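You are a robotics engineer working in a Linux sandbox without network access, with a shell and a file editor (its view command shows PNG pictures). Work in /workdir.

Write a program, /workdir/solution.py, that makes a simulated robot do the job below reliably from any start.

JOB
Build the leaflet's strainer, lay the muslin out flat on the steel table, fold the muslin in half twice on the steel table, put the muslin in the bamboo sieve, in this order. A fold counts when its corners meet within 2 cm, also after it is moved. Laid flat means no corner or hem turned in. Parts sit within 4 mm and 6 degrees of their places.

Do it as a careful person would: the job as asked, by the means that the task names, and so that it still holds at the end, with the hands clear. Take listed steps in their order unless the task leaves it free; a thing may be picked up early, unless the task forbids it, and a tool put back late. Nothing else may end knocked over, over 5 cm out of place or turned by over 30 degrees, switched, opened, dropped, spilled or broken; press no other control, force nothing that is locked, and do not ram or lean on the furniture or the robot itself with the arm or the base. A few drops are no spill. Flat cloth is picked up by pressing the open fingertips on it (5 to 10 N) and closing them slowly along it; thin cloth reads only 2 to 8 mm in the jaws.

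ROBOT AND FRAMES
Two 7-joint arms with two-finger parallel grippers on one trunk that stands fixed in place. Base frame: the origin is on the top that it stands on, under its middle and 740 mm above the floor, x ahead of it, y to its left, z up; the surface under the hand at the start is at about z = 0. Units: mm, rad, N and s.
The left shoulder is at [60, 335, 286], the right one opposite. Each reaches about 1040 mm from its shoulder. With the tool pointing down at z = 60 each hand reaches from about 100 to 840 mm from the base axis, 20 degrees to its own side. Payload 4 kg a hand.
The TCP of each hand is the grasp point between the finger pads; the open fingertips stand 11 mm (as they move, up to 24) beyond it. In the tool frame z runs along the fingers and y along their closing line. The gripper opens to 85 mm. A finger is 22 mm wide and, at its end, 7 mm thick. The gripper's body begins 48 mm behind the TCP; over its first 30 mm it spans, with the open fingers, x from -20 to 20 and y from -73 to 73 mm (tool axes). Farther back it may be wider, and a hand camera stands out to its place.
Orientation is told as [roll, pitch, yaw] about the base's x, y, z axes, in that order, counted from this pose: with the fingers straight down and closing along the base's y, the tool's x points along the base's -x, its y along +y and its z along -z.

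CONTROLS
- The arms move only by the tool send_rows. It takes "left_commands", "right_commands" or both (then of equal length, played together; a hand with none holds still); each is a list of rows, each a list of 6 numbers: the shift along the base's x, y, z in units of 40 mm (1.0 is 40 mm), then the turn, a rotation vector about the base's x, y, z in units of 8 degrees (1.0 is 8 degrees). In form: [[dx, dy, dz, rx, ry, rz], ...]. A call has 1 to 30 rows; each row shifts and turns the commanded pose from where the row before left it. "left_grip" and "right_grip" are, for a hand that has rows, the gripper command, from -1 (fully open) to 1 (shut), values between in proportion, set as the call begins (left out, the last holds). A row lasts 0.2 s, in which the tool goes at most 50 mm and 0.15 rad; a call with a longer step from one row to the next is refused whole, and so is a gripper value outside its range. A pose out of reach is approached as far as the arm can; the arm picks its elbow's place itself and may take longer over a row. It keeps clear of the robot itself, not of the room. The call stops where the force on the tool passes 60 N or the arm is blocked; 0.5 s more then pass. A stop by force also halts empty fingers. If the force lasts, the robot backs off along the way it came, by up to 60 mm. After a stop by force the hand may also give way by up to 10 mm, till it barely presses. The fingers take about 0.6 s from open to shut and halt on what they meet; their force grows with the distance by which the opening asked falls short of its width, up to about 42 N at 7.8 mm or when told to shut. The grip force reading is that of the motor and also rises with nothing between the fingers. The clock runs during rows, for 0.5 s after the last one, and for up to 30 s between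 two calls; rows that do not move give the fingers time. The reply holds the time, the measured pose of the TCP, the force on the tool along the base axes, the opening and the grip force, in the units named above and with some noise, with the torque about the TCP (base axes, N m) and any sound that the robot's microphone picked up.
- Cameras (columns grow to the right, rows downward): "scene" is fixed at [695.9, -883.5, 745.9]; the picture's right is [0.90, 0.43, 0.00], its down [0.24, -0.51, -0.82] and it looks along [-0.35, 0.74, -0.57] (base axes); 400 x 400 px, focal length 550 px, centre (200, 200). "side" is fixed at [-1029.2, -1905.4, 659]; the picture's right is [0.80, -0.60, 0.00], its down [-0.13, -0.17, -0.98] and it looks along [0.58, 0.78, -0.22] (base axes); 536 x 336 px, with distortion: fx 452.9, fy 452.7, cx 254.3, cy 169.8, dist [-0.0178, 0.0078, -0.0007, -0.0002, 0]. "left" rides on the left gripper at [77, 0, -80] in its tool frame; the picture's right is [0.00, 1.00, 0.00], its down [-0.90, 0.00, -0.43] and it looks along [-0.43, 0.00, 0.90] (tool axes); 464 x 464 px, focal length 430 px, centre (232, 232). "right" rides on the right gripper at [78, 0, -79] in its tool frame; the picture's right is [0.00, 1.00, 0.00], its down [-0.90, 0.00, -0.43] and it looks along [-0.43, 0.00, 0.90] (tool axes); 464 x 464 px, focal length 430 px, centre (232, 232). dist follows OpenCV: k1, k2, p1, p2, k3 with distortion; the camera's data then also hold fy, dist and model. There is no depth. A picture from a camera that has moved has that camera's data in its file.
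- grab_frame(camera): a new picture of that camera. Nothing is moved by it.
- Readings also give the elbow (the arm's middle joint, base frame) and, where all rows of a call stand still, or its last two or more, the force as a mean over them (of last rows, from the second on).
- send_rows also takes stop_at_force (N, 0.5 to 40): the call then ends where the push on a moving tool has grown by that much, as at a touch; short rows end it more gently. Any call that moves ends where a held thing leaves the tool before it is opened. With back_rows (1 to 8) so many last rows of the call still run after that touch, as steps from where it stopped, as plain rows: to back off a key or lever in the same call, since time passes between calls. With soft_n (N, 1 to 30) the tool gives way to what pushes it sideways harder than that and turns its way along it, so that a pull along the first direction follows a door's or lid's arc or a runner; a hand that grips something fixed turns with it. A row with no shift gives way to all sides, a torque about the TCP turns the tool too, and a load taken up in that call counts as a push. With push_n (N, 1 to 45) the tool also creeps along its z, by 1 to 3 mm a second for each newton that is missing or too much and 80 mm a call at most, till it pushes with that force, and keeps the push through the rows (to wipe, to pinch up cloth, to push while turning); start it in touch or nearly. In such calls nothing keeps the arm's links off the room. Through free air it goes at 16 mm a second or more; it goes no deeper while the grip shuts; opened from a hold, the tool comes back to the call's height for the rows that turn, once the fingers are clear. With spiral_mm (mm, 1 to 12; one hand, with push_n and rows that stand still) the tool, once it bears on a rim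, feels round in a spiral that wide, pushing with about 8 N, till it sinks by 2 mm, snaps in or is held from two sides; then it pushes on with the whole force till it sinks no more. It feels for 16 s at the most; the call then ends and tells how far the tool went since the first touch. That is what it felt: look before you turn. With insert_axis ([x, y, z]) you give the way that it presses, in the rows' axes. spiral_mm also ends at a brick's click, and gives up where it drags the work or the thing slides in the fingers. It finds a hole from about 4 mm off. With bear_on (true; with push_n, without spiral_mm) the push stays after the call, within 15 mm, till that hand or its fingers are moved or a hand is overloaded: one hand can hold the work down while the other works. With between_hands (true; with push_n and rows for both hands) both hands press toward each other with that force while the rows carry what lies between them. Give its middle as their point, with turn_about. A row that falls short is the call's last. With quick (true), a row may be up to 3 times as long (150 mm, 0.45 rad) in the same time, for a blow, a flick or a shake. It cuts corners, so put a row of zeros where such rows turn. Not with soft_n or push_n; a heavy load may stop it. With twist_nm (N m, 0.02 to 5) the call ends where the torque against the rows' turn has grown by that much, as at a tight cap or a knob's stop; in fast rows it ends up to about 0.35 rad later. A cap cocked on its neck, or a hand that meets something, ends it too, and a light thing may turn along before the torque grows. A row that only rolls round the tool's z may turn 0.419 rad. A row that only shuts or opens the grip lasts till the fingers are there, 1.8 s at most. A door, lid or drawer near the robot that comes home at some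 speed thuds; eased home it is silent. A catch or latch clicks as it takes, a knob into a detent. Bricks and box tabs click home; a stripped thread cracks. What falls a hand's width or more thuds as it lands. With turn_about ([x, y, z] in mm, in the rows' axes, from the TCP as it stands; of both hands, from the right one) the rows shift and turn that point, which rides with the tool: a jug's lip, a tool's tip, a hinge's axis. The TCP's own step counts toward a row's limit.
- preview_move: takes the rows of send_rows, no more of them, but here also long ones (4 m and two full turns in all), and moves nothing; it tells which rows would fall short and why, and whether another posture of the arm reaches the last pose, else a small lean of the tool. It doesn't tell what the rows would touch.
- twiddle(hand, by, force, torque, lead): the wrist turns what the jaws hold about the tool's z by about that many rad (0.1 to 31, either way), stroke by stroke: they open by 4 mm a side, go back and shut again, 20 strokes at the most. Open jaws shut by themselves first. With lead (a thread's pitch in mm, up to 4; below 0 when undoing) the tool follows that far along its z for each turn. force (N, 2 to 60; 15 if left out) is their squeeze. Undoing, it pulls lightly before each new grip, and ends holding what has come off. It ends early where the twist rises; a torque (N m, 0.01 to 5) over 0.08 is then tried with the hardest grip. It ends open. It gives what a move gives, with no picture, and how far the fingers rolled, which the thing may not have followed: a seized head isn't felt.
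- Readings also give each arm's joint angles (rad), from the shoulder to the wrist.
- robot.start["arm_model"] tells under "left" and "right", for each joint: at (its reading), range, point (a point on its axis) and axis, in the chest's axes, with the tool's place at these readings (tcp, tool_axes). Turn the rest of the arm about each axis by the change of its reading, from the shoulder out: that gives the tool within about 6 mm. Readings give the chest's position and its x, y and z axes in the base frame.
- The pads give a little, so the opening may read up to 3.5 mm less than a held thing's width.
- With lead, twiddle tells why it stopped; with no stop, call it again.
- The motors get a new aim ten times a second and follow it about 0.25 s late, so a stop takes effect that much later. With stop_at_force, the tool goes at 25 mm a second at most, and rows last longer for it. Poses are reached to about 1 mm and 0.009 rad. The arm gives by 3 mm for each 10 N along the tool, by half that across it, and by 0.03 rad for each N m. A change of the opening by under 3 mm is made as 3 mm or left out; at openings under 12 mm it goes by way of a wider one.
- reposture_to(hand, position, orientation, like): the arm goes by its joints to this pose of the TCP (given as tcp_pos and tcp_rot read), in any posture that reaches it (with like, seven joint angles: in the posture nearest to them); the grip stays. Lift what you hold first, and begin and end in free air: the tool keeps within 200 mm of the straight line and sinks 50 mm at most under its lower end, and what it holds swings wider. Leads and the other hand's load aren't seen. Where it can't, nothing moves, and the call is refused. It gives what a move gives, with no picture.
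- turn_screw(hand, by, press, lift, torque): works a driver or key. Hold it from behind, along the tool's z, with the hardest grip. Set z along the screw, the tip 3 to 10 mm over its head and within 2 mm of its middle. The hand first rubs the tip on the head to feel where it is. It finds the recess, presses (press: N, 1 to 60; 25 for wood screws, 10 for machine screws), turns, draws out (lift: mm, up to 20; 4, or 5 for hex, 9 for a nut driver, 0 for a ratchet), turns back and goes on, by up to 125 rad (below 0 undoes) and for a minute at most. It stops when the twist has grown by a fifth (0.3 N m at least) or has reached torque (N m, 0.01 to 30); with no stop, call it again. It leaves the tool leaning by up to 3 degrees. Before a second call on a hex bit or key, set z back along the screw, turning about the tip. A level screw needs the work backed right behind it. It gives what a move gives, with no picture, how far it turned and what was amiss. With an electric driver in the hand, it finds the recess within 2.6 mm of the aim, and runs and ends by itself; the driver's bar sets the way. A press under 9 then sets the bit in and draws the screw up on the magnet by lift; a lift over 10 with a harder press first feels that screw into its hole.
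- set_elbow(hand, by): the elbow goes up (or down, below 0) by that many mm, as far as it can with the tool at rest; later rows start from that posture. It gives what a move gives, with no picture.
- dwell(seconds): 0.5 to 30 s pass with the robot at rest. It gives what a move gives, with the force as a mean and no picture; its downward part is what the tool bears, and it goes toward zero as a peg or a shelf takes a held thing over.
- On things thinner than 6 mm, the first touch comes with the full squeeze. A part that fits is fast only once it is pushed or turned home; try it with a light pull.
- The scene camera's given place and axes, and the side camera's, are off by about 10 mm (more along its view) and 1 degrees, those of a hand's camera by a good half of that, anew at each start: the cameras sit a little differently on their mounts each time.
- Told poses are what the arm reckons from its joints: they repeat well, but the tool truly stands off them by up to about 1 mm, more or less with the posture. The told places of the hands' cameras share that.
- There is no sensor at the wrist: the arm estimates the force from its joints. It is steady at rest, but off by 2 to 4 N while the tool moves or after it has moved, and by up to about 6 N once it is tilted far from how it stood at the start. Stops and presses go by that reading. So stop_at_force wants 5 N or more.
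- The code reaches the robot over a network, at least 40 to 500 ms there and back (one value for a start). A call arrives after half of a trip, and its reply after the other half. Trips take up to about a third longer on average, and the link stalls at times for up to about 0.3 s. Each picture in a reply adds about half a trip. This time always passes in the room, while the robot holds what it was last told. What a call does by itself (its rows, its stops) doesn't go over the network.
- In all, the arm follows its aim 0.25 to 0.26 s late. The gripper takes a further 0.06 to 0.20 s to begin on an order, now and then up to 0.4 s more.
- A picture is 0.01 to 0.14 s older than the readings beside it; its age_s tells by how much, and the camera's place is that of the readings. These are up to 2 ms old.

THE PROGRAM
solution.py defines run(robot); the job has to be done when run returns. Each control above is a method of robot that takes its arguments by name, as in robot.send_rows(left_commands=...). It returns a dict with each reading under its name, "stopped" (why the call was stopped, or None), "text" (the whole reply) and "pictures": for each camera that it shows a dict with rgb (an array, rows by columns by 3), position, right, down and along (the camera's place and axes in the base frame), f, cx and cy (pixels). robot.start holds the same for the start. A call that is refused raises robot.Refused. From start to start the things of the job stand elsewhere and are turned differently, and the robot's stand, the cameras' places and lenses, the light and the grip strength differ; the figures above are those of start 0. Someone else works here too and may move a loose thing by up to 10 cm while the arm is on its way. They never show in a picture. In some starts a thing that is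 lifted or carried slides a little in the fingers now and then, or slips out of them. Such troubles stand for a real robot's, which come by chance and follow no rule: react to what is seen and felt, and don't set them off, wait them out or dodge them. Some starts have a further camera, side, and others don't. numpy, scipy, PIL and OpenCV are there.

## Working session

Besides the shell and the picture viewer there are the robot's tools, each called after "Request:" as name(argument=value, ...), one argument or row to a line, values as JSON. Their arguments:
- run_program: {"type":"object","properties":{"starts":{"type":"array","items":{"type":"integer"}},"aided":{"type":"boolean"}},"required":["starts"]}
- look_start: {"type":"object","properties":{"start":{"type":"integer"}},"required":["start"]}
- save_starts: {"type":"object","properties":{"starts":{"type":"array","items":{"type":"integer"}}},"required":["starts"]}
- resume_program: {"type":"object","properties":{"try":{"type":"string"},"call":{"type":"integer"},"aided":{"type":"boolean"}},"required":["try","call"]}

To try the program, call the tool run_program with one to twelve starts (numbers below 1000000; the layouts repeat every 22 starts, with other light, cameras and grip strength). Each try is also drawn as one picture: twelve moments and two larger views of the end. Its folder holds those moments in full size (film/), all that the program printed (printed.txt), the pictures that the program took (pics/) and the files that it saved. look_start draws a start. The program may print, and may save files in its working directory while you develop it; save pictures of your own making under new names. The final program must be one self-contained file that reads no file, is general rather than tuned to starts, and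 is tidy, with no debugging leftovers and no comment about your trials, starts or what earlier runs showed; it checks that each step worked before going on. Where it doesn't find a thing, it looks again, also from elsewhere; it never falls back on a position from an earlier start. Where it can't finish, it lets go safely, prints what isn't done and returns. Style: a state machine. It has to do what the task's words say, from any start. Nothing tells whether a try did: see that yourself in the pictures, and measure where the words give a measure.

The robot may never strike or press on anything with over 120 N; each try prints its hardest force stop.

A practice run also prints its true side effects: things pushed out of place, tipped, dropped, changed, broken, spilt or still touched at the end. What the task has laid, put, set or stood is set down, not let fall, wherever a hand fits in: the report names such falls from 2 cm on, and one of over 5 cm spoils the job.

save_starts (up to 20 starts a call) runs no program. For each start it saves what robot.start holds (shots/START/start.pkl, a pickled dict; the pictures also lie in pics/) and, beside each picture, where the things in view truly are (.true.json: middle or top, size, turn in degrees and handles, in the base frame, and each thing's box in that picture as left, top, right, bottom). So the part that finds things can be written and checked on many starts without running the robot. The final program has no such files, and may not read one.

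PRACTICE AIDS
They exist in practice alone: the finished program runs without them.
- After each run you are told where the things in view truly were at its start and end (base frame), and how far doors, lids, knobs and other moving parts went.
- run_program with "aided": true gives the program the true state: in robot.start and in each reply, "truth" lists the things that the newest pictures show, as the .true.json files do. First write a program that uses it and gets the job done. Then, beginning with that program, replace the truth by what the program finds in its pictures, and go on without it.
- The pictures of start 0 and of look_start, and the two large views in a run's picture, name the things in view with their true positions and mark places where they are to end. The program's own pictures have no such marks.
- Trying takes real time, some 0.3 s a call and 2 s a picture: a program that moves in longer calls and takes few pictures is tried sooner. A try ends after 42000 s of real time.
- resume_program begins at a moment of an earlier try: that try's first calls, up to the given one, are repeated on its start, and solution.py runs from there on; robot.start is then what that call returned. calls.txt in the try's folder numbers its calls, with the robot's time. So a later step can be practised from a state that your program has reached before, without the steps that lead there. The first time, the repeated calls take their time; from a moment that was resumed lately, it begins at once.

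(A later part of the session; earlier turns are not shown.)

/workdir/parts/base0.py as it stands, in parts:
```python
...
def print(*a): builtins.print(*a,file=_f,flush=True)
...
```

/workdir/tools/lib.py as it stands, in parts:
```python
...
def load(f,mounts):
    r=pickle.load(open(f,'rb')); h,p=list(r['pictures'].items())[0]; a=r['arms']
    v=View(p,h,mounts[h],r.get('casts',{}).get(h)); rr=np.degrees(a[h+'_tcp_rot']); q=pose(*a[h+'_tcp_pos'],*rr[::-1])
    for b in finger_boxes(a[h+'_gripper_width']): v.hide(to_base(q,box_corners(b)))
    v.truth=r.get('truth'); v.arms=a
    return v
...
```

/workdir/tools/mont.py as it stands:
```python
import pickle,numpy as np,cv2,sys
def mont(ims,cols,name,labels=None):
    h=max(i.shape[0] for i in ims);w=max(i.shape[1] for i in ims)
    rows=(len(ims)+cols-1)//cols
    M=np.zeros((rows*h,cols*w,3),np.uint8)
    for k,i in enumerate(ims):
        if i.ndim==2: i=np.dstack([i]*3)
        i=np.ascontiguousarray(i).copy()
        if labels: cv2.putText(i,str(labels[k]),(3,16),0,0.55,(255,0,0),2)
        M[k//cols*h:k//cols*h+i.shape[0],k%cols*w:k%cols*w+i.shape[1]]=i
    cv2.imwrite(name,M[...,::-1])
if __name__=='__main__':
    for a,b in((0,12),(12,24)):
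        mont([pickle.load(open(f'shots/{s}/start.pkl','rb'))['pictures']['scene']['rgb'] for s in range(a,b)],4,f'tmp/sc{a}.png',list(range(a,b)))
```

```bash
cd /workdir; cat src/50_strainer.py; ls; ls tools; cat tools/fs.py; cat tools/st.py; ls -d runs/089* 2>/dev/null || ls -d */089* | head -20
```

```text
# ---------------------------------------------------------------- the strainer

# Where the leaflet puts the parts, in the pan's frame.
SEATS = {BATTEN: (pose(0, -55, 66), pose(0, 55, 66)), SIEVE: (pose(0, 0, 83),)}
GRIPPED_WIDTH = {"batten": (12, 22), "sieve": (4.5, 11)}
BATTEN_LIES = ((BATTEN, 0), (BATTEN_OVERTURNED, 0), (BATTEN_ON_ITS_SIDE, 0), (BATTEN_ON_ITS_SIDE, 180), (BATTEN_ASLANT, 0))
PART_OPENING = 32
TOPPLING_LEAN = 46
# Views of the table (x, y, yaw, tilt), for the left and the right camera together.
LOOKOUTS = (((510, 290, 150, 0), (400, -280, 240, 10)), ((240, 270, 150, 25), (330, -20, 270, 10)))
MORE_LOOKOUTS = (((560, 200, 210, 0), (200, -250, 210, 30)), ((220, 60, 180, 25), (530, -400, 180, 0)))


def lookout(x, y, yaw, tilt):
    return eye_pose((x, y, 0), 540, yaw, tilt)


def holds_of(shape):
    """The ways to grip a part, as the hand's pose in its frame."""
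    for flip, pitch in itertools.product((0, 180), (0, 10, -10, 20, -20, 28, -28)):
        tips = 24 * np.cos(np.radians(pitch)) + 11 * abs(np.sin(np.radians(pitch)))
        if shape is BATTEN:
            yield from (pose(x, 0, tips + 3, flip, pitch) for x in (0, 20, -20, 40, -40, 70, -70))
        else:
            yield from (pose(*103.5 * direction(wall), tips + 11, wall + 90 + flip, pitch) for wall in range(0, 360, 90))


def balls_of(thing, holder):
    """Balls along a part's lower edges, in the frame of the hand that holds it."""
    x, y, _ = thing.shape.size / 2 - 8
    points = [(a, b, 12) for a in np.linspace(-x, x, 7) for b in np.linspace(-y, y, int(y / 30) + 2)]
    return np.column_stack([to_local(holder, to_base(thing.pose, points)), np.full(len(points), 12)])


class Strainer:
    """Finds the pan, the battens and the sieve, and puts them together."""

    def __init__(self, arms, room):
        self.arms, self.room = arms, room
        self.pan = self.leaflet = None
        self.parts = {BATTEN: [], SIEVE: []}

    def sweep(self, lookouts):
        return [view for pair in lookouts
                for view in self.arms.look_from({hand: lookout(*where) for hand, where in zip(HANDS, pair)})]

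    def survey(self):
        """Learns how the cameras sit, from the pan and the sieve, and where the leaflet and the table's edges are."""
        arms = self.arms
        for hand, where in zip(HANDS, LOOKOUTS[0]):
            arms.mounts[hand][:] = 0
            arms.reposture(hand, lookout(*where))
        views = self.sweep(LOOKOUTS)
        marks = candidates(SIEVE, views, count=1) + candidates(PAN, views, count=1)
        if len(marks) < 2:
            raise Setback("the pan or the sieve is not in view")
        for turn, distance in ((-80, 340), (0, 440), (80, 340)):
            views += arms.look_from({
                hand: arms.viewpoint(hand, at_height(mark.pose, mark.shape.size[2]), distance,
                                     180 + SIDE[hand] * turn + np.arange(-30, 31, 15), (0, 12, 25, 35))
                for hand, mark in zip(HANDS, marks)})
        fit(marks, views, (26, 20, 14, 7, 4, 3), MOUNT_PLAY)
        if min(mark.match for mark in marks) < 0.7:
            raise Setback("the pictures of the pan and the sieve do not agree")
        self.pan = marks[1]
        arms.casts = {hand: np.median([view.cast for view in views if view.hand == hand], axis=0) for hand in HANDS}
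        self.leaflet = find_leaflet(views) or find_leaflet(views + self.sweep(MORE_LOOKOUTS))
        if self.leaflet is None:
            raise Setback("the leaflet is not in view")
        table = find_table(views, self.leaflet)
        if table is None:
            raise Setback("the steel table is not in view")
        self.room.wall, self.room.right_edge, self.room.left_edge = table
        self.room.things = [self.leaflet, self.pan]

    def inspect_pan(self):
        """Measures the pan and whatever lies on it."""
        self.arms.park("left")
        top = at_height(self.pan.pose, 75)
        views = [self.arms.look_at("right", top - [0, 45, 0], 370, [270], [tilt]) for tilt in (0, 52)]
        for view in views:
            view.mount = view.mount.copy()
        for shape in (SIEVE, BATTEN):
            found = find(shape, views, SEATS[shape][0][2], ANYHOW)
            self.parts[shape] = [part for part in found if part.pose[2] > 40 and length(part.pose[:2] - top[:2]) < 110]
            if self.parts[SIEVE]:
                break
        pan, uppermost = Thing(PAN, self.pan.pose.copy()), self.parts[SIEVE] or self.parts[BATTEN]
        fit([pan], [view.without(uppermost) for view in views], (9, 5, 3), AIM_PLAY)
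        for part in uppermost:
            fit([part], views, (6, 4, 3))
        note('panfit', pan.pose, pan.seen, pan.match)
        if pan.match < 0.55 or length(pan.pose - self.pan.pose) > 12:
            self.pan = (candidates(PAN, self.sweep(LOOKOUTS), count=1) or [self.pan])[0]
            raise Setback("the pan is not where it was")
        self.pan = pan
        self.update_room()

    def find_loose_parts(self):
        """Looks over the table for the parts that are not on the pan."""
        views, loose = [], {}
        for lookouts in (LOOKOUTS, MORE_LOOKOUTS):
            for view in self.sweep(lookouts):
                for solid in (self.leaflet.solids(8)[0], self.pan.solids(18)[0]):
                    view.hide(solid)
                views.append(view)
            loose = {shape: find(shape, views)[:len(seats) - len(self.parts[shape])] for shape, seats in SEATS.items()}
            if all(len(self.parts[shape] + loose[shape]) == len(seats) for shape, seats in SEATS.items()):
                break
        for shape in SEATS:
            self.parts[shape] += loose[shape]
        self.update_room()

    def update_room(self):
        self.room.things = [self.leaflet, self.pan] + self.parts[BATTEN] + self.parts[SIEVE]

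    def sits(self, part, seat):
        off = part.pose - placed(self.pan.pose, seat)
        return length(off[:2]) < 3 and abs(off[2]) < 3.5 and abs(wrap(off[3], part.shape.period)) < 3

    def free_seats(self, shape):
        return [seat for seat in SEATS[shape] if not any(self.sits(part, seat) for part in self.parts[shape])]

    def plan(self, part, seat, hands=HANDS):
        """The easiest way to bring the part to its seat: the cost, the hand, its hold and the seat, turned to suit."""
        def cost(hand, p, ignore):
            tight = max(0, 8 - self.room.clearance(hand_balls(p, PART_OPENING), ignore))
            return max(strain(hand, p), strain(hand, p + pose(z=max(40, 140 - p[2])))) ** 3 + tight / 8

        plans = []
        for hand, hold in itertools.product(hands, holds_of(part.shape)):
            pick = unwound(hand, placed(part.pose, hold))
            awkward = cost(hand, pick, [part]) + abs(hold[4]) / 200 + abs(hold[0]) / 150 * (part.shape is BATTEN)
            for turned in (seat - pose(yaw=hold[3]), seat - pose(yaw=hold[3] + 180)):
                put = unwound(hand, placed(placed(self.pan.pose, turned), hold))
                plans.append((awkward + cost(hand, put, [part, self.pan] + self.parts[BATTEN]) + abs(put[3] - pick[3]) / 900,
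                              hand, hold, turned))
        return min(plans, key=lambda plan: plan[0])

    def add(self, shape):
        """Puts one more part of this shape in its place."""
        self.find_loose_parts()
        seats = self.free_seats(shape)
        parts = [part for part in self.parts[shape] if not any(self.sits(part, seat) for seat in SEATS[shape])]
        if not parts:
            raise Setback(f"no loose {shape.name} is in view")
        pairings = [[(part, self.plan(part, seat)) for part, seat in zip(parts, order)] for order in itertools.permutations(seats)]
        pairing = min(pairings, key=lambda pairs: sum(plan[0] for _, plan in pairs))
        part, (_, hand, hold, seat) = min(pairing, key=lambda pair: pair[0].pose[0] - 10 * pair[0].pose[2])
        self.arms.park(OTHER[hand])
        self.examine(hand, part)
        if part.shape is not shape:
            return self.tip_over(part)
        if shape is BATTEN and self.room.clearance(hand_balls(placed(part.pose, hold), PART_OPENING), [part, self.pan]) < 1:
            return self.drag_clear(hand, part)
        grasp = self.pick(hand, part, hold)
        try:
            self.seat(hand, part, grasp, seat)
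        except Slipped:
            raise
        except Setback:
            self.put_back(hand, part, grasp)
            raise

    def examine(self, hand, part):
        """Measures a part from close by and, for a batten, tells from aside which way up it lies."""
        lies = BATTEN_LIES if part.shape is BATTEN else [(part.shape, 0)]
        guesses, matches = [Thing(shape, part.pose + pose(yaw=turn)) for shape, turn in lies], 0
        views = [self.arms.look_at(hand, part.pose[:3], 330, part.pose[YAW] + np.array([60, 90, 120, 240, 270, 300]), tilts)
                 for tilts in [(45, 35)] * (part.shape is BATTEN) + [(0, 12, 25)]]
        for chosen in (views[:1], views[-1:], views, views[-1:]):
            for guess in guesses:
                fit([guess], chosen)
            matches += len(chosen) * np.array([guess.match for guess in guesses])
        note('examine', matches * 100, true('batten'))
        best = guesses[matches.argmax()]
        part.shape, part.pose = best.shape, best.pose
        if best.match < 0.5:
            raise Setback(f"the {part.shape.name} is not where it was")

    def drag_clear(self, hand, batten):
        """Slides a batten away from what lies too close beside it for the fingers."""
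        side = max((1, -1), key=lambda side: self.room.distances(to_base(batten.pose, [[0, 30 * side, 12]]), [batten])[0])
        presses = [unwound(hand, holding(placed(placed(batten.pose, pose(z=17, roll=-15 * side)), pose(yaw=flip))))
                   for flip in (0, 180)]
        press = min(presses, key=lambda p: strain(hand, p))
        self.arms.drag(hand, [press, press + pose(*30 * side * across(direction(batten.pose[YAW])))], 0)

    def plan_tipping(self, batten):
        """The easiest way to stand a batten on its edge in a free place: the hand, its hold and its leaning pose."""
        room, (_, bar, (_, top)) = self.room, batten.shape.boxes[0]
        edge, footprint = pose(0, -batten.shape.size[1] / 2), between(np.array([-150, -12, 12]), [135, -12, 12], 19)
        places = Grid((room.wall - 380, room.left_edge - 310), (room.wall - 50, room.left_edge - 50), 40).points
        plans = []
        for place, yaw in itertools.product(places.reshape(-1, 2), range(0, 360, 30)):
            points = to_base(pose(*place, 0, yaw), footprint)
            if min(room.distances(points, [batten]).min(), room.left_edge - points[:, 1].max()) > 40:
                for hand, flip in itertools.product(HANDS, (0, 180)):
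                    hold = pose(0, np.mean(bar), top + 15, flip)
                    grasp = unwound(hand, placed(batten.pose, hold))
                    leaning = unwound(hand, placed(pose(*place, 0, yaw, 0, TOPPLING_LEAN), seen_from(edge, hold)))
                    cost = awkwardness(room, {hand: leaning}, [batten]) + strain(hand, grasp) ** 4
                    plans.append((cost + length(leaning - grasp) / 900, hand, hold, leaning))
        if not plans:
            raise Setback("there is no room for setting a batten upright")
        note('tip over', min(plans, key=lambda plan: plan[0]))
        return min(plans, key=lambda plan: plan[0])[1:]

    def tip_over(self, batten):
        """Gives a batten a quarter turn towards upright: leans it past its balance and lets it topple."""
        arms, (hand, hold, leaning) = self.arms, self.plan_tipping(batten)
        arms.park(OTHER[hand])
        grasp = self.pick(hand, batten, hold)
        self.carry(hand, batten, grasp, leaning + pose(z=110))
        arms.move({hand: leaning + pose(z=12)}, step=25)
        arms.move({hand: leaning}, step=3, stop_at_force=8)
        arms.grip([hand], arms.opening(hand) + 7, rest=1)
        arms.move({hand: [placed(arms.pose(hand), pose(z=back)) for back in (5, 10, 15, 20)]})
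        arms.shift([hand], (0, 0, 100), step=25)

    def pick(self, hand, part, hold):
        arms = self.arms
        grasp = unwound(hand, placed(part.pose, hold))
        arms.travel({hand: grasp + pose(z=75)}, PART_OPENING)
        close_up = Thing(part.shape, part.pose.copy(), pose(4, 4, 0.01, 2, 0.01, 0.01))
        fit([close_up], [arms.look(hand)], (6, 4, 3))
        note('close up', close_up.seen, close_up.match)
        if close_up.match < 0.4 or length(close_up.pose - part.pose) > 10:
            raise Setback(f"the {part.shape.name} is not where it was")
        arms.move({hand: grasp + pose(z=40)}, rest=0)
        if arms.move({hand: grasp}, step=5, stop_at_force=12):
            raise Setback(f"the fingers met something above the {part.shape.name}")
        arms.grip([hand], 0, rest=1)
        self.check_grip(hand, part)
        return grasp

    def check_grip(self, hand, part):
        low, high = GRIPPED_WIDTH[part.shape.name]
        if not low < self.arms.opening(hand) < high:
            raise Slipped(f"the {part.shape.name} is not between the fingers")

    def carry(self, hand, part, grasp, goal):
        arms = self.arms
        up = arms.pose(hand)
        up[2] = max(goal[2], up[2] + 30)
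        arms.move({hand: up}, step=35)
        arms.move(arms.route({hand: goal}, load=balls_of(part, grasp), ignore=[part]), step=35, rest=2)
        self.check_grip(hand, part)
        arms.check_arrival({hand: goal})

    def measure_held(self, hand, part, grasp):
        """Looks with the other camera where the held part and the pan under it are."""
        arms, watcher = self.arms, OTHER[hand]
        expected = placed(arms.pose(hand), seen_from(grasp, part.pose))
        view = arms.look_at(watcher, at_height(expected, 110), 420, [180 + 90 * SIDE[watcher]], [45])
        arms.park(watcher)
        along = direction(arms.pose(hand)[3])
        slides = [(other.pose - expected)[:2] @ along for other in candidates(part.shape, [view], expected[2])]
        play = pose(*(0.1 + 20 * np.abs(along)), 3, 0.05, 5, 5 if part.shape is SIEVE else 0.01)
        guesses = [Thing(part.shape, expected + pose(*slide * along), play)
                   for slide in [0] + slides if abs(slide) < 110]
        for guess in guesses:
            fit([guess], [view], (16, 10, 5, 3))
        held = max(guesses, key=lambda guess: guess.match)
        for solid in held.solids():
            view.hide(solid)
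        pan = Thing(PAN, self.pan.pose.copy(), pose(3, 4, 0.01, 0.05, 0.01, 0.01))
        fit([pan], [view], (6, 4, 3))
        pan.pose[1:] = self.pan.pose[1:]
        note('held', [(g.pose, round(g.match, 2)) for g in guesses], 'expected', expected, 'pan', pan.pose[:2], pan.match, true('sieve'))
        if pan.match < 0.35 or held.match < 0.45:
            raise Setback(f"the pan or the held {part.shape.name} is not where it was")
        return held, pan

    def seat(self, hand, part, grasp, seat):
        """Lowers the part into its seat, and feels for the notches if it stops short of them."""
        arms = self.arms
        hover = placed(placed(self.pan.pose, seat), seen_from(part.pose, grasp)) + pose(z=50)
        self.carry(hand, part, grasp, unwound(hand, hover))
        held, pan = self.measure_held(hand, part, grasp)
        goal = placed(placed(pan.pose, seat), seen_from(held.pose, arms.pose(hand)))
        goal[3] = arms.pose(hand)[3] + wrap(goal[3] - arms.pose(hand)[3])
        for above in (22, 14):
            arms.move({hand: goal + pose(z=above)}, step=15)
        arms.check_arrival({hand: goal + pose(z=above)})
        touched = arms.move({hand: goal - pose(z=2)}, step=3, stop_at_force=8)
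        note('touched', hand, goal, touched, arms.pose(hand) - goal, arms.force(hand), true('sieve'))
        if part.shape is BATTEN and arms.pose(hand)[2] > goal[2] + 3:
            arms.shift([hand], (0, 0, 0), push_n=8, spiral_mm=4, insert_axis=[0, 0, -1])
            note('spiral', arms.pose(hand) - goal, true('sieve'))
        self.let_go(hand)

    def put_back(self, hand, part, grasp):
        self.arms.park(OTHER[hand])
        self.carry(hand, part, grasp, grasp + pose(z=110))
        self.arms.move({hand: grasp + pose(z=20)})
        self.arms.move({hand: grasp}, step=4, stop_at_force=9)
        self.let_go(hand)

    def let_go(self, hand):
        self.arms.grip([hand], PART_OPENING, rest=1)
        self.arms.shift([hand], (0, 0, 70), step=25)
log.txt
parts
pics
runs
shots
solution.py
src
start0
tmp
tools
col.py
corners.py
dents.py
ds.py
easy.py
fake.py
fd.py
fe.py
flaps.py
fo.sh
fs.py
ga.py
grip.py
hid.py
jaws.py
l.sh
lg.sh
lib.py
lk.py
looks.py
mk.sh
mont.py
moved.py
near.py
ort.py
pa.py
pk.py
q.sh
rig.py
sl.py
slips.py
sn.sh
sp.py
st.py
stowfx.py
strokes.py
sub.py
summ.py
t2.py
t3.py
t_cal.py
t_dry.py
t_exam.py
t_fold.py
t_insp.py
t_lanes.py
t_plan.py
t_reach.py
t_rig.py
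t_rigid.py
t_table.py
wid.py
x.sh
xo.sh
zoom.py
# fold summary of a run: fs.py RUN [snap letters]
import sys,glob,re,json,numpy as np
AB=dict(UNFOLD='UN',LAY_OUT='LAY',SMOOTH='sm',SHIFT='SH',FOLD='F',TURN='tu',STOW='ST')
def corners(b):
    m=re.search(r'\[\[[-\d, \[\]]*?\]\]',b); return np.array(json.loads(m[0])) if m else None
def gaps(C,folds):
    D=np.linalg.norm(C[:,None]-C,axis=2); P=np.linalg.norm((C[:,None]-C)[...,:2],axis=2)
    if folds==2: return f'<{P.max():.0f}/{D.max():.0f}>'
    pr=min((((0,1),(2,3)),((0,3),(1,2))),key=lambda pr:sum(D[p] for p in pr))
    return '<'+','.join(f'{P[p]:.0f}/{D[p]:.0f}' for p in pr)+'>'
for d in sorted(glob.glob(f'/workdir/runs/{sys.argv[1]}*')):
    L=open(d+'/log.txt').read().split('\n'); s='== '+d[-11:]; folds=0; last=''
    for l in L:
        n=l[1:].split(' ')[0]; b=re.sub(r'\s+',' ',l.split('] ',1)[-1])
        if b.startswith('VAR'): s+=' '+re.sub("[{}':, ]",'',b[4:])
        elif b.startswith('BUILT'): s+=' r'+re.search(r' r(\d+)',l)[1]
        elif b.startswith('STATE') and b[6:] in AB:
            if b[6:] in ('FOLD','FOLD_AGAIN','STOW'): print(s); s='  '
            s+=f' {AB[b[6:]]}'+(f'@{n}' if b[6:] not in ('SMOOTH','TURN') else ''); folds*=b[6:]!='LAY_OUT'
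        elif b.startswith('STATE') and b[6:] not in ('SURVEY','INSPECT','ADD_BATTEN','ADD_SIEVE','ASSESS','VERIFY','CHECK_CORNERS'): s+=f' {b[6:]}@{n}'
        elif b.startswith('FOLD'): folds=int(b[5])+1; s+=f'#{folds}'
        elif b.startswith('WIPE'): s+=b[5]
        elif b.startswith('GRASP'): s+=('T' if b[6]=='4' else 'H')+('f' if 'True' in b else '')+('q' if 'quick' in b else '')
        elif b.startswith('pinched') and folds: s+=' g'+b[9:b.index(']')].replace(' ','')
        elif b.startswith('RISE'): s+=' rise'+b[5:9]
        elif b.startswith('PROPPED'): folds=1; s+=' P'
        elif b.startswith('EXCESS') and folds==2: x=np.array(b[8:-2].split(),float); s+=f' x{x.max():.0f},{(x+np.roll(x,1)).max():.0f}'
        elif b.startswith('UNREA'): s+='X'
        elif b.startswith('stroke'): s+='.'
        elif b.startswith('snap') and len(sys.argv)>2 and b[5] in sys.argv[2] and folds==2 and corners(b) is not None: s+=f'\n      {n}{b[5]} '+str(corners(b).tolist()).replace(' ','')
        elif b.startswith('LOOK'):
            C=corners(b); s+=f' {b.split()[2][1:]}'+(gaps(C,folds) if folds and C is not None else '')
        elif b.startswith('END'): s+=' END'+(gaps(corners(b),2) if corners(b) is not None else '')
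        elif b.startswith('SETBACK'):
            s+=' !'+(b[-22:] if b!=last else ''); last=b
        elif 'Error' in b: s+=' '+b
    print(s+' r'+re.search(r' r(\d+)',L[-2])[1])
# writes tmp/st.py: restore(robot) for the given run dirs (picked by the true leaflet + mounts are per start, so key on joint/time)
import sys,pickle,numpy as np,re
out={}
for d in sys.argv[1:]:
    d,call=d.split(':')
    st=pickle.load(open(f'runs/{d}/state.pk','rb'))
    t=float([l for l in open(f'runs/{d}/calls.txt') if l.startswith(call+' ')][0].split()[1])
    cv=lambda v:{k:cv(x) for k,x in v.items()} if isinstance(v,dict) else np.array(v).tolist()
    out[t]=cv(st)
open('tmp/st.py','w').write(f'STATES={out!r}\n'+'''
def restore(robot):
    st=STATES[min(STATES,key=lambda t:abs(t-robot.r.start.get('t',robot.start['t']-1)))]
    pickle.dump(st,open('state.pk','wb'))
    job=Job(robot); room,arms,S=job.room,job.arms,job.strainer; room.wall,room.right_edge,room.left_edge=st['table']
    room.things=[Thing(s,np.array(st[s.name])) for s in (LEAFLET,PAN,SIEVE)]
    arms.mounts={h:np.array(m) for h,m in st['mounts'].items()}; arms.casts={h:np.array(m) for h,m in st.get('casts',{}).items()}
    arms.last_yaw={h:unwound(h,arms.pose(h))[3] for h in HANDS}
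    S.leaflet,S.pan=room.things[:2]; S.parts[SIEVE]=room.things[2:]; job.muslin=Muslin(arms,room)
    job.states[State.SURVEY]=(lambda:State.ASSESS,None,1)
    return job
''')
runs/089_start165
runs/089_start166
runs/089_start167
runs/089_start168
runs/089_start169
runs/089_start170
runs/089_start171
runs/089_start172
runs/089_start173
runs/089_start175
runs/089_start177
runs/089_start196
```

```bash
cd /workdir; python3 tools/fs.py 089 bco; ls runs/089_start165 | head -20; grep -v '^\[' runs/089_start165/printed.txt | head
```

```text
== 89_start165  r334 .23 LAY@118T .76 LAY@133H .96 sm.. .97
   F@163#1 g1.6,2.0 .49<6/6,2/3> tu .49<6/6,3/4>
   F@189#2 g4.4,3.6 .25<13/13> x7,12 rise0.0 
   ST@207
      227b [[359,481,-13],[356,482,-4],[367,483,-5],[362,477,-10]] g2.8
      231c [[358,483,0],[357,483,0],[368,485,1],[361,478,-1]]
      235o [[401,-381,359],[401,-383,359],[409,-374,360],[404,-381,355]] END<11/11> r2154
== 89_start166  !ot between the fingers r439 .25 LAY@162T .65 LAY@178H .87 sm.... .93
   F@218#1 !ge is not where it was .93<302/302,300/300>
   F@227#1 g1.4,2.2 .49<3/5,19/20> tu .48<3/5,19/19>
   F@252#2 g3.6,3.2 .26<36/36> x21,31 rise0.0 
   ST@272
      292b [[351,473,1],[358,453,10],[386,468,5],[358,468,-3]] g2.9
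      296c [[352,472,1],[360,454,1],[386,472,0],[358,467,0]]
      300o [[400,-389,353],[414,-393,338],[426,-367,351],[405,-388,349]] END<37/37> r2434
== 89_start167  !ot between the fingers r356 .22 LAY@138T .7 LAY@152H .94 sm.... .91 sm.... .92
   F@218#1 g5.9,7.3 .49<9/10,11/14> UN@233 g2.9 .56<247/247,145/145> LAY@246H .84 LAY@261H .94 sm.. .94
   F@290#1 g1.5,5.5 .48<14/15,19/19> tu .49<12/15,20/20>
   F@315#2 g2.9,2.9 .25<27/27> x10,20 rise28.8
   ST@335
      355b [[356,482,6],[363,474,-9],[364,476,2],[382,474,7]] g2.9
      359c [[353,483,1],[363,474,0],[363,475,1],[381,474,7]]
      363o [[395,-383,360],[405,-379,354],[407,-379,354],[424,-372,356]] END<25/25> r3210
== 89_start168  r334 .22 LAY@118T .75 LAY@135H .66 LAY@149H .64 LAY@164Hq .93 sm.. .92 sm.... .94
   F@214#1 g1.6,3.1 .49<14/14,5/6> tu .49<14/14,5/6>
   F@239#2 g3.6,3.1 .26<43/43> x14,29 rise0.0 
   ST@259
      279b [[376,471,-8],[390,462,-1],[363,474,-5],[349,474,-1]] g2.3
      283c [[378,473,-5],[391,464,-2],[363,473,0],[350,474,0]]
      287o [[417,-369,348],[513,-356,94],[406,-383,353],[398,-392,353]] END<256/258> r2751
== 89_start169  r293 .25 LAY@121T .72 LAY@137H .96 sm.... .95
   F@177#1 g4.1,1.9 .48<3/3,5/6> tu .48<3/3,4/6>
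   F@202#2 g4.1,2.4 .25<9/15> x5,7 rise26.3
   ST@222
      243b [[361,428,-21],[359,429,-20],[362,436,-12],[368,434,-4]] g2.7
      247c [[362,434,-1],[360,437,0],[362,439,0],[368,435,1]]
      251o [[398,-427,360],[395,-428,363],[396,-425,365],[404,-423,361]] END<10/14> r2146
== 89_start170  r290 .22 LAY@116T .72 LAY@131H .97 sm.. .95
   F@161#1 g2.0,8.0 .5<6/6,9/10> tu .49<5/5,8/9>
   F@186#2 g5.2,2.8 .25<18/21> x8,11 rise0.0 
   ST@206
      226b [[365,477,-23],[356,483,0],[359,484,1],[373,474,-18]] g2.8
      230c [[366,483,0],[359,484,1],[360,483,1],[373,478,-1]]
      234o [[403,-373,361],[398,-379,362],[401,-378,361],[410,-370,358]] END<13/16> r2092
== 89_start171  r310 .22 LAY@119T .61 LAY@135H .93 sm... .92 sm... .92 sm... .92
   F@210#1 g2.0,1.7 .46<13/14,5/11> tu .46<14/14,4/10>
   F@235#2 g3.6,3.3 .24<16/21> x8,8 rise19.8
   ST@255
      275b [[365,484,-10],[356,472,0],[358,481,9],[361,481,19]] g2.3
      279c [[363,481,0],[353,468,0],[361,482,1],[365,458,14]]
      283o [[403,-378,360],[403,-390,349],[404,-379,359],[415,-401,97]] END<194/194> r2657
== 89_start172  r317 .2 LAY@120Tq !ell short of its place .26 LAY@142T .46 LAY@159T .46 LAY@176T .82 sm.... .84 sm....... .84 LAY@264Hfq .86 r2689
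== 89_start173  r298 .27 LAY@118T .84 LAY@133H .93 sm.... .95
   F@174#1 g2.1,2.1 .49<5/10,8/9> UN@191 g3.1 .65<124/124,138/139> LAY@205H .76 LAY@219H .95 sm.. .95
   F@248#1 g1.8,7.7 !s now the measured one .84<283/283,254/254> sm..... .9<296/296,285/286> SH@301 .92<293/293,294/294> r2606
== 89_start175  r321 .23 LAY@118T .77 LAY@134H .93 sm...... .94
   F@183#1 g1.6,1.6 .49<3/6,4/6> tu .48<3/7,3/5>
   F@208#2 g3.6,3.2 .24<20/25> x8,10 rise17.7
   ST@228
      247b [[367,484,-10],[354,481,5],[362,485,7],[369,474,-21]] g2.9
      251c [[366,485,0],[359,485,1],[363,484,1],[370,471,0]]
      255o [[405,-376,363],[402,-379,363],[406,-379,362],[414,-378,352]] END<11/16> r2327
== 89_start177  r290 .2 LAY@119T .7 LAY@134H .75 LAY@154H .93
   F@174#1 g1.6,8.4 !s now the measured one .84<250/250,302/302> sm...X. .94<300/300,305/305>
   F@228#1 g1.9,1.9 .49<3/3,12/12> tu .49<3/3,12/12>
   F@256#2 g4.0,4.0 .26<20/20> x11,20 rise0.0 
   ST@276
      296b [[371,528,-15],[369,526,-12],[354,533,-1],[371,524,5]] g2.8
      300c [[372,531,0],[370,531,0],[354,533,0],[372,525,1]]
      304o [[360,-326,362],[360,-327,362],[347,-337,364],[365,-329,355]] END<21/22> r2549
== 89_start196  r311 .23 LAY@123Tq .61 LAY@137Hq .94
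   F@153#1 g1.6,1.6 .49<4/5,10/12> tu .48<4/6,10/11>
   F@179#2 g3.8,4.8 .25<3/14> x5,8 rise0.0 
   ST@199
      219b [[363,429,-14],[364,431,5],[363,433,8],[365,423,-18]] g2.9
      223c [[364,433,0],[360,433,1],[362,434,1],[365,420,-1]]
      227o [[350,-425,359],[350,-428,358],[351,-426,359],[357,-430,349]] END<6/12> r1870
calls.txt
film
film.png
log.txt
p004.pkl
p005.pkl
p007.pkl
p008.pkl
p010.pkl
p011.pkl
p013.pkl
p014.pkl
p017.pkl
p018.pkl
p023.pkl
p025.pkl
p027.pkl
p028.pkl
p030.pkl
p031.pkl
Done.
```

```bash
cd /workdir; python3 - <<'E'
import pickle,glob
f=sorted(glob.glob('runs/089_start175/p*.pkl'))[-1]
r=pickle.load(open(f,'rb'))
for t in r['truth']:
    print(t)
E
cat tmp/rs.py; cat tools/pk.py | head -40
```

```text
{'name': 'sieve batten', 'centre': [340.0, -265.0, 79.0], 'size': [267.0, 24.0, 26.0], 'yaw': -180.0, 'tilt': 0, 'foot_top_z': [66.0, 92.0]}
{'name': 'sieve batten', 'centre': [341.0, -375.0, 79.0], 'size': [267.0, 24.0, 26.0], 'yaw': 0.0, 'tilt': 0, 'foot_top_z': [66.0, 92.0]}
{'name': 'bamboo sieve', 'centre': [341.0, -319.0, 104.0], 'size': [216.0, 216.0, 42.0], 'yaw': 0.0, 'tilt': 0, 'foot_top_z': [83.0, 125.0]}
{'name': 'muslin', 'centre': [343.0, -320.0, 90.0], 'corners': [[261.0, -394.0, 88.0], [420.0, -401.0, 88.0], [428.0, -249.0, 94.0], [270.0, -240.0, 96.0]], 'top_z': 106.0, 'own_corners': [[270.0, -240.0, 96.0], [269.0, -248.0, 100.0], [272.0, -247.0, 101.0], [274.0, -238.0, 88.0]], 'lies_open': 0.26}
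{'name': 'steel table', 'top': [320.0, -4.0, 0.0], 'size': [899.0, 810.0], 'yaw': 90.0}
{'name': 'bamboo sieve', 'top': [341.0, -319.0, 87.0], 'size': [198.0, 198.0], 'yaw': -180.0}
{'name': 'blue syrup pan', 'centre': [340.0, -320.0, 38.0], 'size': [240.0, 190.0, 75.0], 'yaw': 0.0, 'tilt': 0, 'foot_top_z': [0.0, 75.0]}
{'name': 'light switch rocker', 'centre': [734.0, 200.0, 453.0], 'handles': [[735.0, 200.0, 433.0]], 'moves': 'turns', 'axis': [0.0, -1.0, 0.0], 'pivot': [736.0, 200.0, 453.0], 'now': 7.0, 'shut_open': [-7.0, 7.0]}
exec(open('/workdir/tools/lib.py').read())
ims=[];lab=[]
for d in sorted(glob.glob('/workdir/runs/'+sys.argv[1]+'*')):
    for l in open(d+'/log.txt'):
        if 'RISE' in l:
            n=int(l[1:].split()[0]); v=loadp(d+f'/p{n:03d}.pkl'); im=v.rgb.astype(np.uint8).copy()
            C=np.array(tr(v,'muslin')[0]['own_corners'])
            for p in v.project(C): cv2.circle(im,tuple(int(x) for x in p),2,(255,0,0),1)
            ims.append(im[90:380,50:430]); lab.append(d[-3:]+str(C[:,2])+l.split('RISE')[1][:6])
mont(ims,4,'/workdir/tmp/v.png',lab)
import sys,pickle,cv2,numpy as np,glob,os
sys.path.insert(0,'tools')
from mont import mont
cols=int(sys.argv[1]); sc=float(sys.argv[2]); names=sys.argv[3:]
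ims=[]
for n in names:
    r=pickle.load(open(n,'rb'))
    cam,p=list(r['pictures'].items())[0]
    im=cv2.resize(p['rgb'],None,fx=sc,fy=sc,interpolation=cv2.INTER_CUBIC if sc>1 else cv2.INTER_AREA)
    for t in r.get('truth') or []:
        for i,c in enumerate(t.get('own_corners',[])):
            d=np.array(c)-p['position']; z=d@p['along']
            if z>0: cv2.circle(im,(int(sc*(p['cx']+p['f']*(d@p['right'])/z)),int(sc*(p['cy']+p['f']*(d@p['down'])/z))),4,[(255,0,0),(0,200,0),(0,0,255),(255,0,255)][i],1)
    if cam in('left','right'): im=im[::-1,::-1]
    ims.append(im)
mont(ims,cols,'tmp/v.png',[n.split('/')[-2][-7:]+' '+os.path.basename(n)[:-4] for n in names])
```

```bash
cd /workdir; cat tools/ds.py; cat tmp/an.py; cat tools/lib.py; cat tools/fe.py; python3 tools/fe.py 089
```

```text
# dataset of folds: ds.py RUN... -> tmp/ds.pk (appends)
exec(open('/workdir/tools/lib.py').read())
import json,os
DS=pickle.load(open('/workdir/tmp/ds.pk','rb')) if os.path.exists('/workdir/tmp/ds.pk') else {}
def outl(d,room,l):
    n=int(l[1:].split()[0]); k=int(l.split('LOOK ')[1].split()[0])
    fs=[x for x in sorted(glob.glob(d+'/p*.pkl')) if int(x.split('/p')[-1][:-4])<=n][-k:]
    o=find_cloth([loadc(x,room) for x in fs],room); return o.points,fs
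for d in sorted(sum((glob.glob(f'/workdir/runs/{a}*') for a in sys.argv[1:]),[])):
    on=None; C0=None; room=room_of(d)
    for l in open(d+'/log.txt'):
        b=l.split('] ',1)[-1]; m=re.search(r'\[\[[-\d, \[\]]*?\]\]',b); C=m and np.array(json.loads(m[0]),float)
        if b.startswith('LOOK') and C is not None:
            if on is not None and C0 is not None:
                key=(d[-12:],on[2])
                if key not in DS: DS[key]=dict(k=on[0],ends=on[1],C0=C0,C1=C,g=g,off=off,o0=outl(d,room,l0),o1=outl(d,room,l),hems=hems,d=d)
            on=None; C0=C; l0=l
        elif b.startswith('FOLD') and 'None' not in b: hems=[]; on=int(b[5]),np.array([float(x) for x in re.findall(r'-?\d+\.?\d*',b[b.rindex('([['):])[:4]]).reshape(2,2),int(l[1:].split()[0])
        elif b.startswith('hems'): hems.append(eval(b[5:]))
        elif b.startswith('pinched'): x=[float(x) for x in re.findall(r'-?\d+\.?\d*',b)]; g,off=x[:2],x[2:]
        elif b.startswith(('SETBACK','PROPPED')): on=None
pickle.dump(DS,open('/workdir/tmp/ds.pk','wb')); print(len(DS))
exec(open('/workdir/tools/lib.py').read())
DS=pickle.load(open('/workdir/tmp/ds.pk','rb'))
f=lambda a:str(np.round(a).astype(int).tolist()).replace(' ','')
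R={0:[],1:[]}
for key,e in DS.items():
    o=Outline(e['o0'][0],[]); E=e['ends']; u=unit(E[0]-E[1]); v=across(u); C0,C1=e['C0'],e['C1']; A=np.array([u,v])
    L=(C0[:,:2]-E.mean(0))@A.T; top=L[:,1]>0; X=np.c_[L[:,0],abs(L[:,1])]; k=e['k']
    T=np.flatnonzero(top); T=T[np.argsort(L[T,0])] if k==0 else T[np.argsort(C0[T,2])]
    B=[min((j for j in range(4) if not top[j] and (j-t)%2),key=lambda j:abs(L[j,0]-L[t,0])) for t in T]
    ex=X[T]-X[B]; got=(C1[T]-C1[B])[:,:2]
    Q=(o.corners-E.mean(0))@A.T; idx=[np.argmax(Q@s) for s in ((-1,1),(1,1),(-1,-1),(1,-1))]; Qm=np.c_[Q[:,0],abs(Q[:,1])][idx]
    vx=Qm[:2]-Qm[2:]
    e.update(ex=ex,got=got,vx=vx,dents=o.dents[idx],z=C0[[*T,*B],2],T=T,B=B,o=o,key=key,idx=idx); R[k].append(e)
if __name__=='__main__':
  for k in R:
    for e in R[k]: print(e['key'][0][:3],e['key'][0][-3:],'vis',f(e['vx']),'exp',f(e['ex']),'got',f(e['got']),'dents',f(e['dents']),'z',f(e['z']))
    for name in ('vx','ex'):
        x=np.array([e[name][:,0].mean() for e in R[k]]); y=np.array([e['got'][:,0].mean() for e in R[k]]); print(name,'u',np.polyfit(x,y,1).round(2).tolist(),np.corrcoef(x,y)[0,1].round(2))
import glob,pickle,sys,time
sys.path.insert(0,'/workdir/tools')
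from mont import mont
for f in sorted(glob.glob('/workdir/src/[1-8]*.py')): exec(compile(open(f).read(),f,'exec'))
np.set_printoptions(precision=1,suppress=True,linewidth=200)
def load(f,mounts):
    r=pickle.load(open(f,'rb')); h,p=list(r['pictures'].items())[0]; a=r['arms']
    v=View(p,h,mounts[h],r.get('casts',{}).get(h)); rr=np.degrees(a[h+'_tcp_rot']); q=pose(*a[h+'_tcp_pos'],*rr[::-1])
    for b in finger_boxes(a[h+'_gripper_width']): v.hide(to_base(q,box_corners(b)))
    v.truth=r.get('truth'); v.arms=a
    return v
def draw(v,things,sc=1):
    im=cv2.resize(v.rgb.astype(np.uint8),None,fx=sc,fy=sc,interpolation=cv2.INTER_CUBIC)
    m=cv2.resize(v.clear,im.shape[1::-1])==0; im[m]=im[m]//2+np.array([0,60,0],np.uint8)
    for t in things:
        P,_=outline_points(t,v)
        for p in v.project(to_base(t.pose,P)): cv2.circle(im,tuple(int(x) for x in np.clip((p+.5)*sc,-1e4,1e4)),0 if sc<1.5 else 1,(0,255,0),-1)
    return im
def loadp(f):
    r=pickle.load(open(f,'rb')); return load(f,r['mounts'])
def tr(v,name): return [t for t in v.truth if name in t['name'] and 'centre' in t]
def room_of(d):
    st=pickle.load(open(d+'/state.pk','rb')); room=Room(); room.wall,room.right_edge,room.left_edge=st['table']
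    room.things=[Thing(s,np.array(st[s.name])) for s in (LEAFLET,PAN,SIEVE)]; return room
def loadc(f,room):
    v=loadp(f); a=v.arms; o=OTHER[v.hand]; q=pose(*a[o+'_tcp_pos'],*np.degrees(a[o+'_tcp_rot'])[::-1])
    for *c,r in hand_balls(q,a[o+'_gripper_width']): v.hide(c+box_corners([(-r,r)]*3)@v.told_axes.T)
    return v
def ortho(views,o,c=None,half=260,cell=1.6):
    c=np.round(o.middle if c is None else c); G=Grid(tuple(c-half),tuple(c+half),cell)
    ms=[(sample(v.balanced,v.project(at_height(G.points,2))),v.from_above(v.warmth,G,2)[1]) for v in views]
    im=ms[0][0]*0.5
    for a,s in ms[::-1]: im[s]=a[s]
    im=np.clip(im,0,255).astype(np.uint8); P=lambda p:tuple(np.round(G.pixel(p)).astype(int).tolist())
    if o is not None and cell>1.3:
        for p in o.points[::2]: cv2.circle(im,P(p),0,(0,255,0),-1)
        for p in o.hidden: cv2.circle(im,P(p),1,(255,128,0),-1)
        for t in o.tips: cv2.line(im,P(t.place),P(t.place+t.outward*(170-t.angle)/3),(255,255,0),1)
    for t in tr(views[0],'muslin') if views[0].truth else []:
        for i,q in enumerate(t.get('own_corners',[])): cv2.circle(im,P(q),4,[(255,0,0),(0,200,0),(0,0,255),(255,0,255)][i],1)
    return im[::-1,::-1].copy()
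# fe.py RUN...: fold errors in the lane frame (u along crease = +x, v away from the crease); top minus bottom
import sys,glob,re,json,numpy as np
np.set_printoptions(precision=0,suppress=True,linewidth=200)
f=lambda a:str(np.round(a).astype(int).tolist()).replace(' ','')
rows={0:[],1:[]}
for d in sorted(sum((glob.glob(f'/workdir/runs/{a}*') for a in sys.argv[1:]),[])):
    on=None; C0=None
    for l in open(d+'/log.txt'):
        b=l.split('] ',1)[-1]; m=re.search(r'\[\[[-\d, \[\]]*?\]\]',b); C=m and np.array(json.loads(m[0]),float)
        if b.startswith('LOOK') and C is not None:
            if on is not None and C0 is not None:
                k,E=on; u=(E[0]-E[1])/np.linalg.norm(E[0]-E[1]); v=np.array([-u[1],u[0]])
                L=(C0[:,:2]-E.mean(0))@np.array([u,v]).T; top=L[:,1]>0; X=np.c_[L[:,0],abs(L[:,1])]
                if top.sum()==2:
                    T=np.flatnonzero(top); T=T[np.argsort(L[T,0])] if k==0 else T[np.argsort(C0[T,2])]
                    B=[min((j for j in range(4) if not top[j] and (j-t)%2),key=lambda j:abs(L[j,0]-L[t,0])) for t in T]
                    ex=X[T]-X[B]; got=(C[T]-C[B])[:,:2]; rows[k].append((f'{d[-12:]} g{g} exp {f(ex)} got {f(got)} diff {f(got-ex)} z {f(C0[T,2])}{f(C0[B,2])}>{f(C[T,2])}{f(C[B,2])}',ex,got))
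            on=None; C0=C
        elif b.startswith('FOLD') and 'None' not in b: on=int(b[5]),np.array([float(x) for x in re.findall(r'-?\d+\.?\d*',b[b.rindex('([['):])[:4]]).reshape(2,2)
        elif b.startswith('pinched'): g=b[9:b.index(']')].replace(' ','')
        elif b.startswith('SETBACK'): on=None
for k in rows:
    print('fold',k+1)
    for r in rows[k]: print(r[0])
    if rows[k]: print('median exp',f(np.median([r[1] for r in rows[k]],axis=0)),'diff',f(np.median([r[2]-r[1] for r in rows[k]],axis=0)))
fold 1
089_start165 g1.6,2.0 exp [[0,-3],[5,-7]] got [[-2,-1],[-2,-6]] diff [[-2,2],[-7,1]] z [1,1][5,8]>[5,4][3,5]
089_start166 g1.4,2.2 exp [[-14,5],[-1,-10]] got [[-16,11],[-3,-1]] diff [[-2,6],[-2,9]] z [1,1][1,5]>[9,6][5,2]
089_start167 g5.9,7.3 exp [[-7,11],[-2,-3]] got [[-11,-3],[-9,0]] diff [[-4,-14],[-7,3]] z [1,4][1,1]>[5,14][13,9]
089_start167 g1.5,5.5 exp [[-12,-7],[17,1]] got [[-17,-9],[-13,4]] diff [[-5,-2],[-30,3]] z [2,2][1,7]>[2,8][5,1]
089_start168 g1.6,3.1 exp [[7,3],[5,0]] got [[14,0],[5,0]] diff [[7,-3],[0,0]] z [1,2][13,1]>[3,4][1,1]
089_start169 g4.1,1.9 exp [[2,-2],[-2,-5]] got [[3,-4],[-1,-3]] diff [[1,-2],[1,2]] z [1,1][5,2]>[7,5][4,5]
089_start170 g2.0,8.0 exp [[-6,-2],[-2,-2]] got [[-9,-2],[-6,0]] diff [[-3,0],[-4,2]] z [1,2][1,1]>[9,8][14,8]
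089_start171 g2.0,1.7 exp [[-6,-2],[15,-4]] got [[-5,0],[11,7]] diff [[1,2],[-4,11]] z [6,1][1,6]>[21,1][11,5]
089_start173 g2.1,2.1 exp [[-4,8],[-3,-4]] got [[-4,7],[-4,-3]] diff [[0,-1],[-1,1]] z [4,6][1,5]>[17,14][13,5]
089_start175 g1.6,1.6 exp [[-4,13],[-4,0]] got [[-2,4],[-3,0]] diff [[2,-9],[1,0]] z [1,1][1,10]>[17,6][13,1]
089_start177 g1.9,1.9 exp [[10,-2],[5,0]] got [[12,1],[3,1]] diff [[2,3],[-2,1]] z [1,1][9,1]>[3,9][5,8]
089_start196 g1.6,1.6 exp [[-7,-2],[-1,-3]] got [[-10,3],[-2,-3]] diff [[-3,5],[-1,0]] z [4,3][1,7]>[6,9][11,5]
median exp [[-5,-2],[-1,-3]] diff [[-1,0],[-2,2]]
fold 2
089_start165 g4.4,3.6 exp [[6,-5],[12,-1]] got [[-4,0],[5,0]] diff [[-10,5],[-7,1]] z [3,6][5,4]>[12,9][4,5]
089_start166 g3.6,3.2 exp [[-12,-19],[1,-3]] got [[-9,-20],[21,-21]] diff [[3,-1],[20,-18]] z [6,9][2,6]>[11,5][3,1]
089_start167 g2.9,2.9 exp [[-6,12],[5,-17]] got [[2,-2],[13,-24]] diff [[8,-14],[8,-7]] z [2,5][9,1]>[5,12][1,9]
089_start168 g3.6,3.1 exp [[-2,4],[-1,-15]] got [[21,-18],[13,-28]] diff [[23,-22],[14,-13]] z [1,2][1,4]>[1,2][5,4]
089_start169 g4.1,2.4 exp [[3,-4],[3,-6]] got [[2,-1],[4,-7]] diff [[-1,3],[1,-1]] z [4,8][5,5]>[7,13][2,1]
089_start170 g5.2,2.8 exp [[-3,4],[-2,-9]] got [[-9,12],[-10,3]] diff [[-6,8],[-8,12]] z [9,13][8,8]>[15,13][1,1]
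089_start171 g3.6,3.3 exp [[1,8],[-6,0]] got [[6,5],[-7,2]] diff [[5,-3],[-1,2]] z [11,20][5,1]>[14,23][4,5]
089_start175 g3.6,3.2 exp [[-8,1],[-4,5]] got [[-19,4],[-8,4]] diff [[-11,3],[-4,-1]] z [13,17][1,7]>[16,22][6,1]
089_start177 g4.0,4.0 exp [[2,-11],[2,4]] got [[-5,-8],[-11,12]] diff [[-7,3],[-13,8]] z [4,6][9,8]>[13,10][1,2]
089_start196 g3.8,4.8 exp [[-1,11],[-6,-1]] got [[1,1],[-2,-2]] diff [[2,-10],[4,-1]] z [6,10][10,5]>[15,12][1,2]
median exp [[-2,2],[0,-2]] diff [[1,1],[0,-1]]
```

```bash
cd /workdir; python3 tmp/rs.py 089
```

```text
(no output)
```

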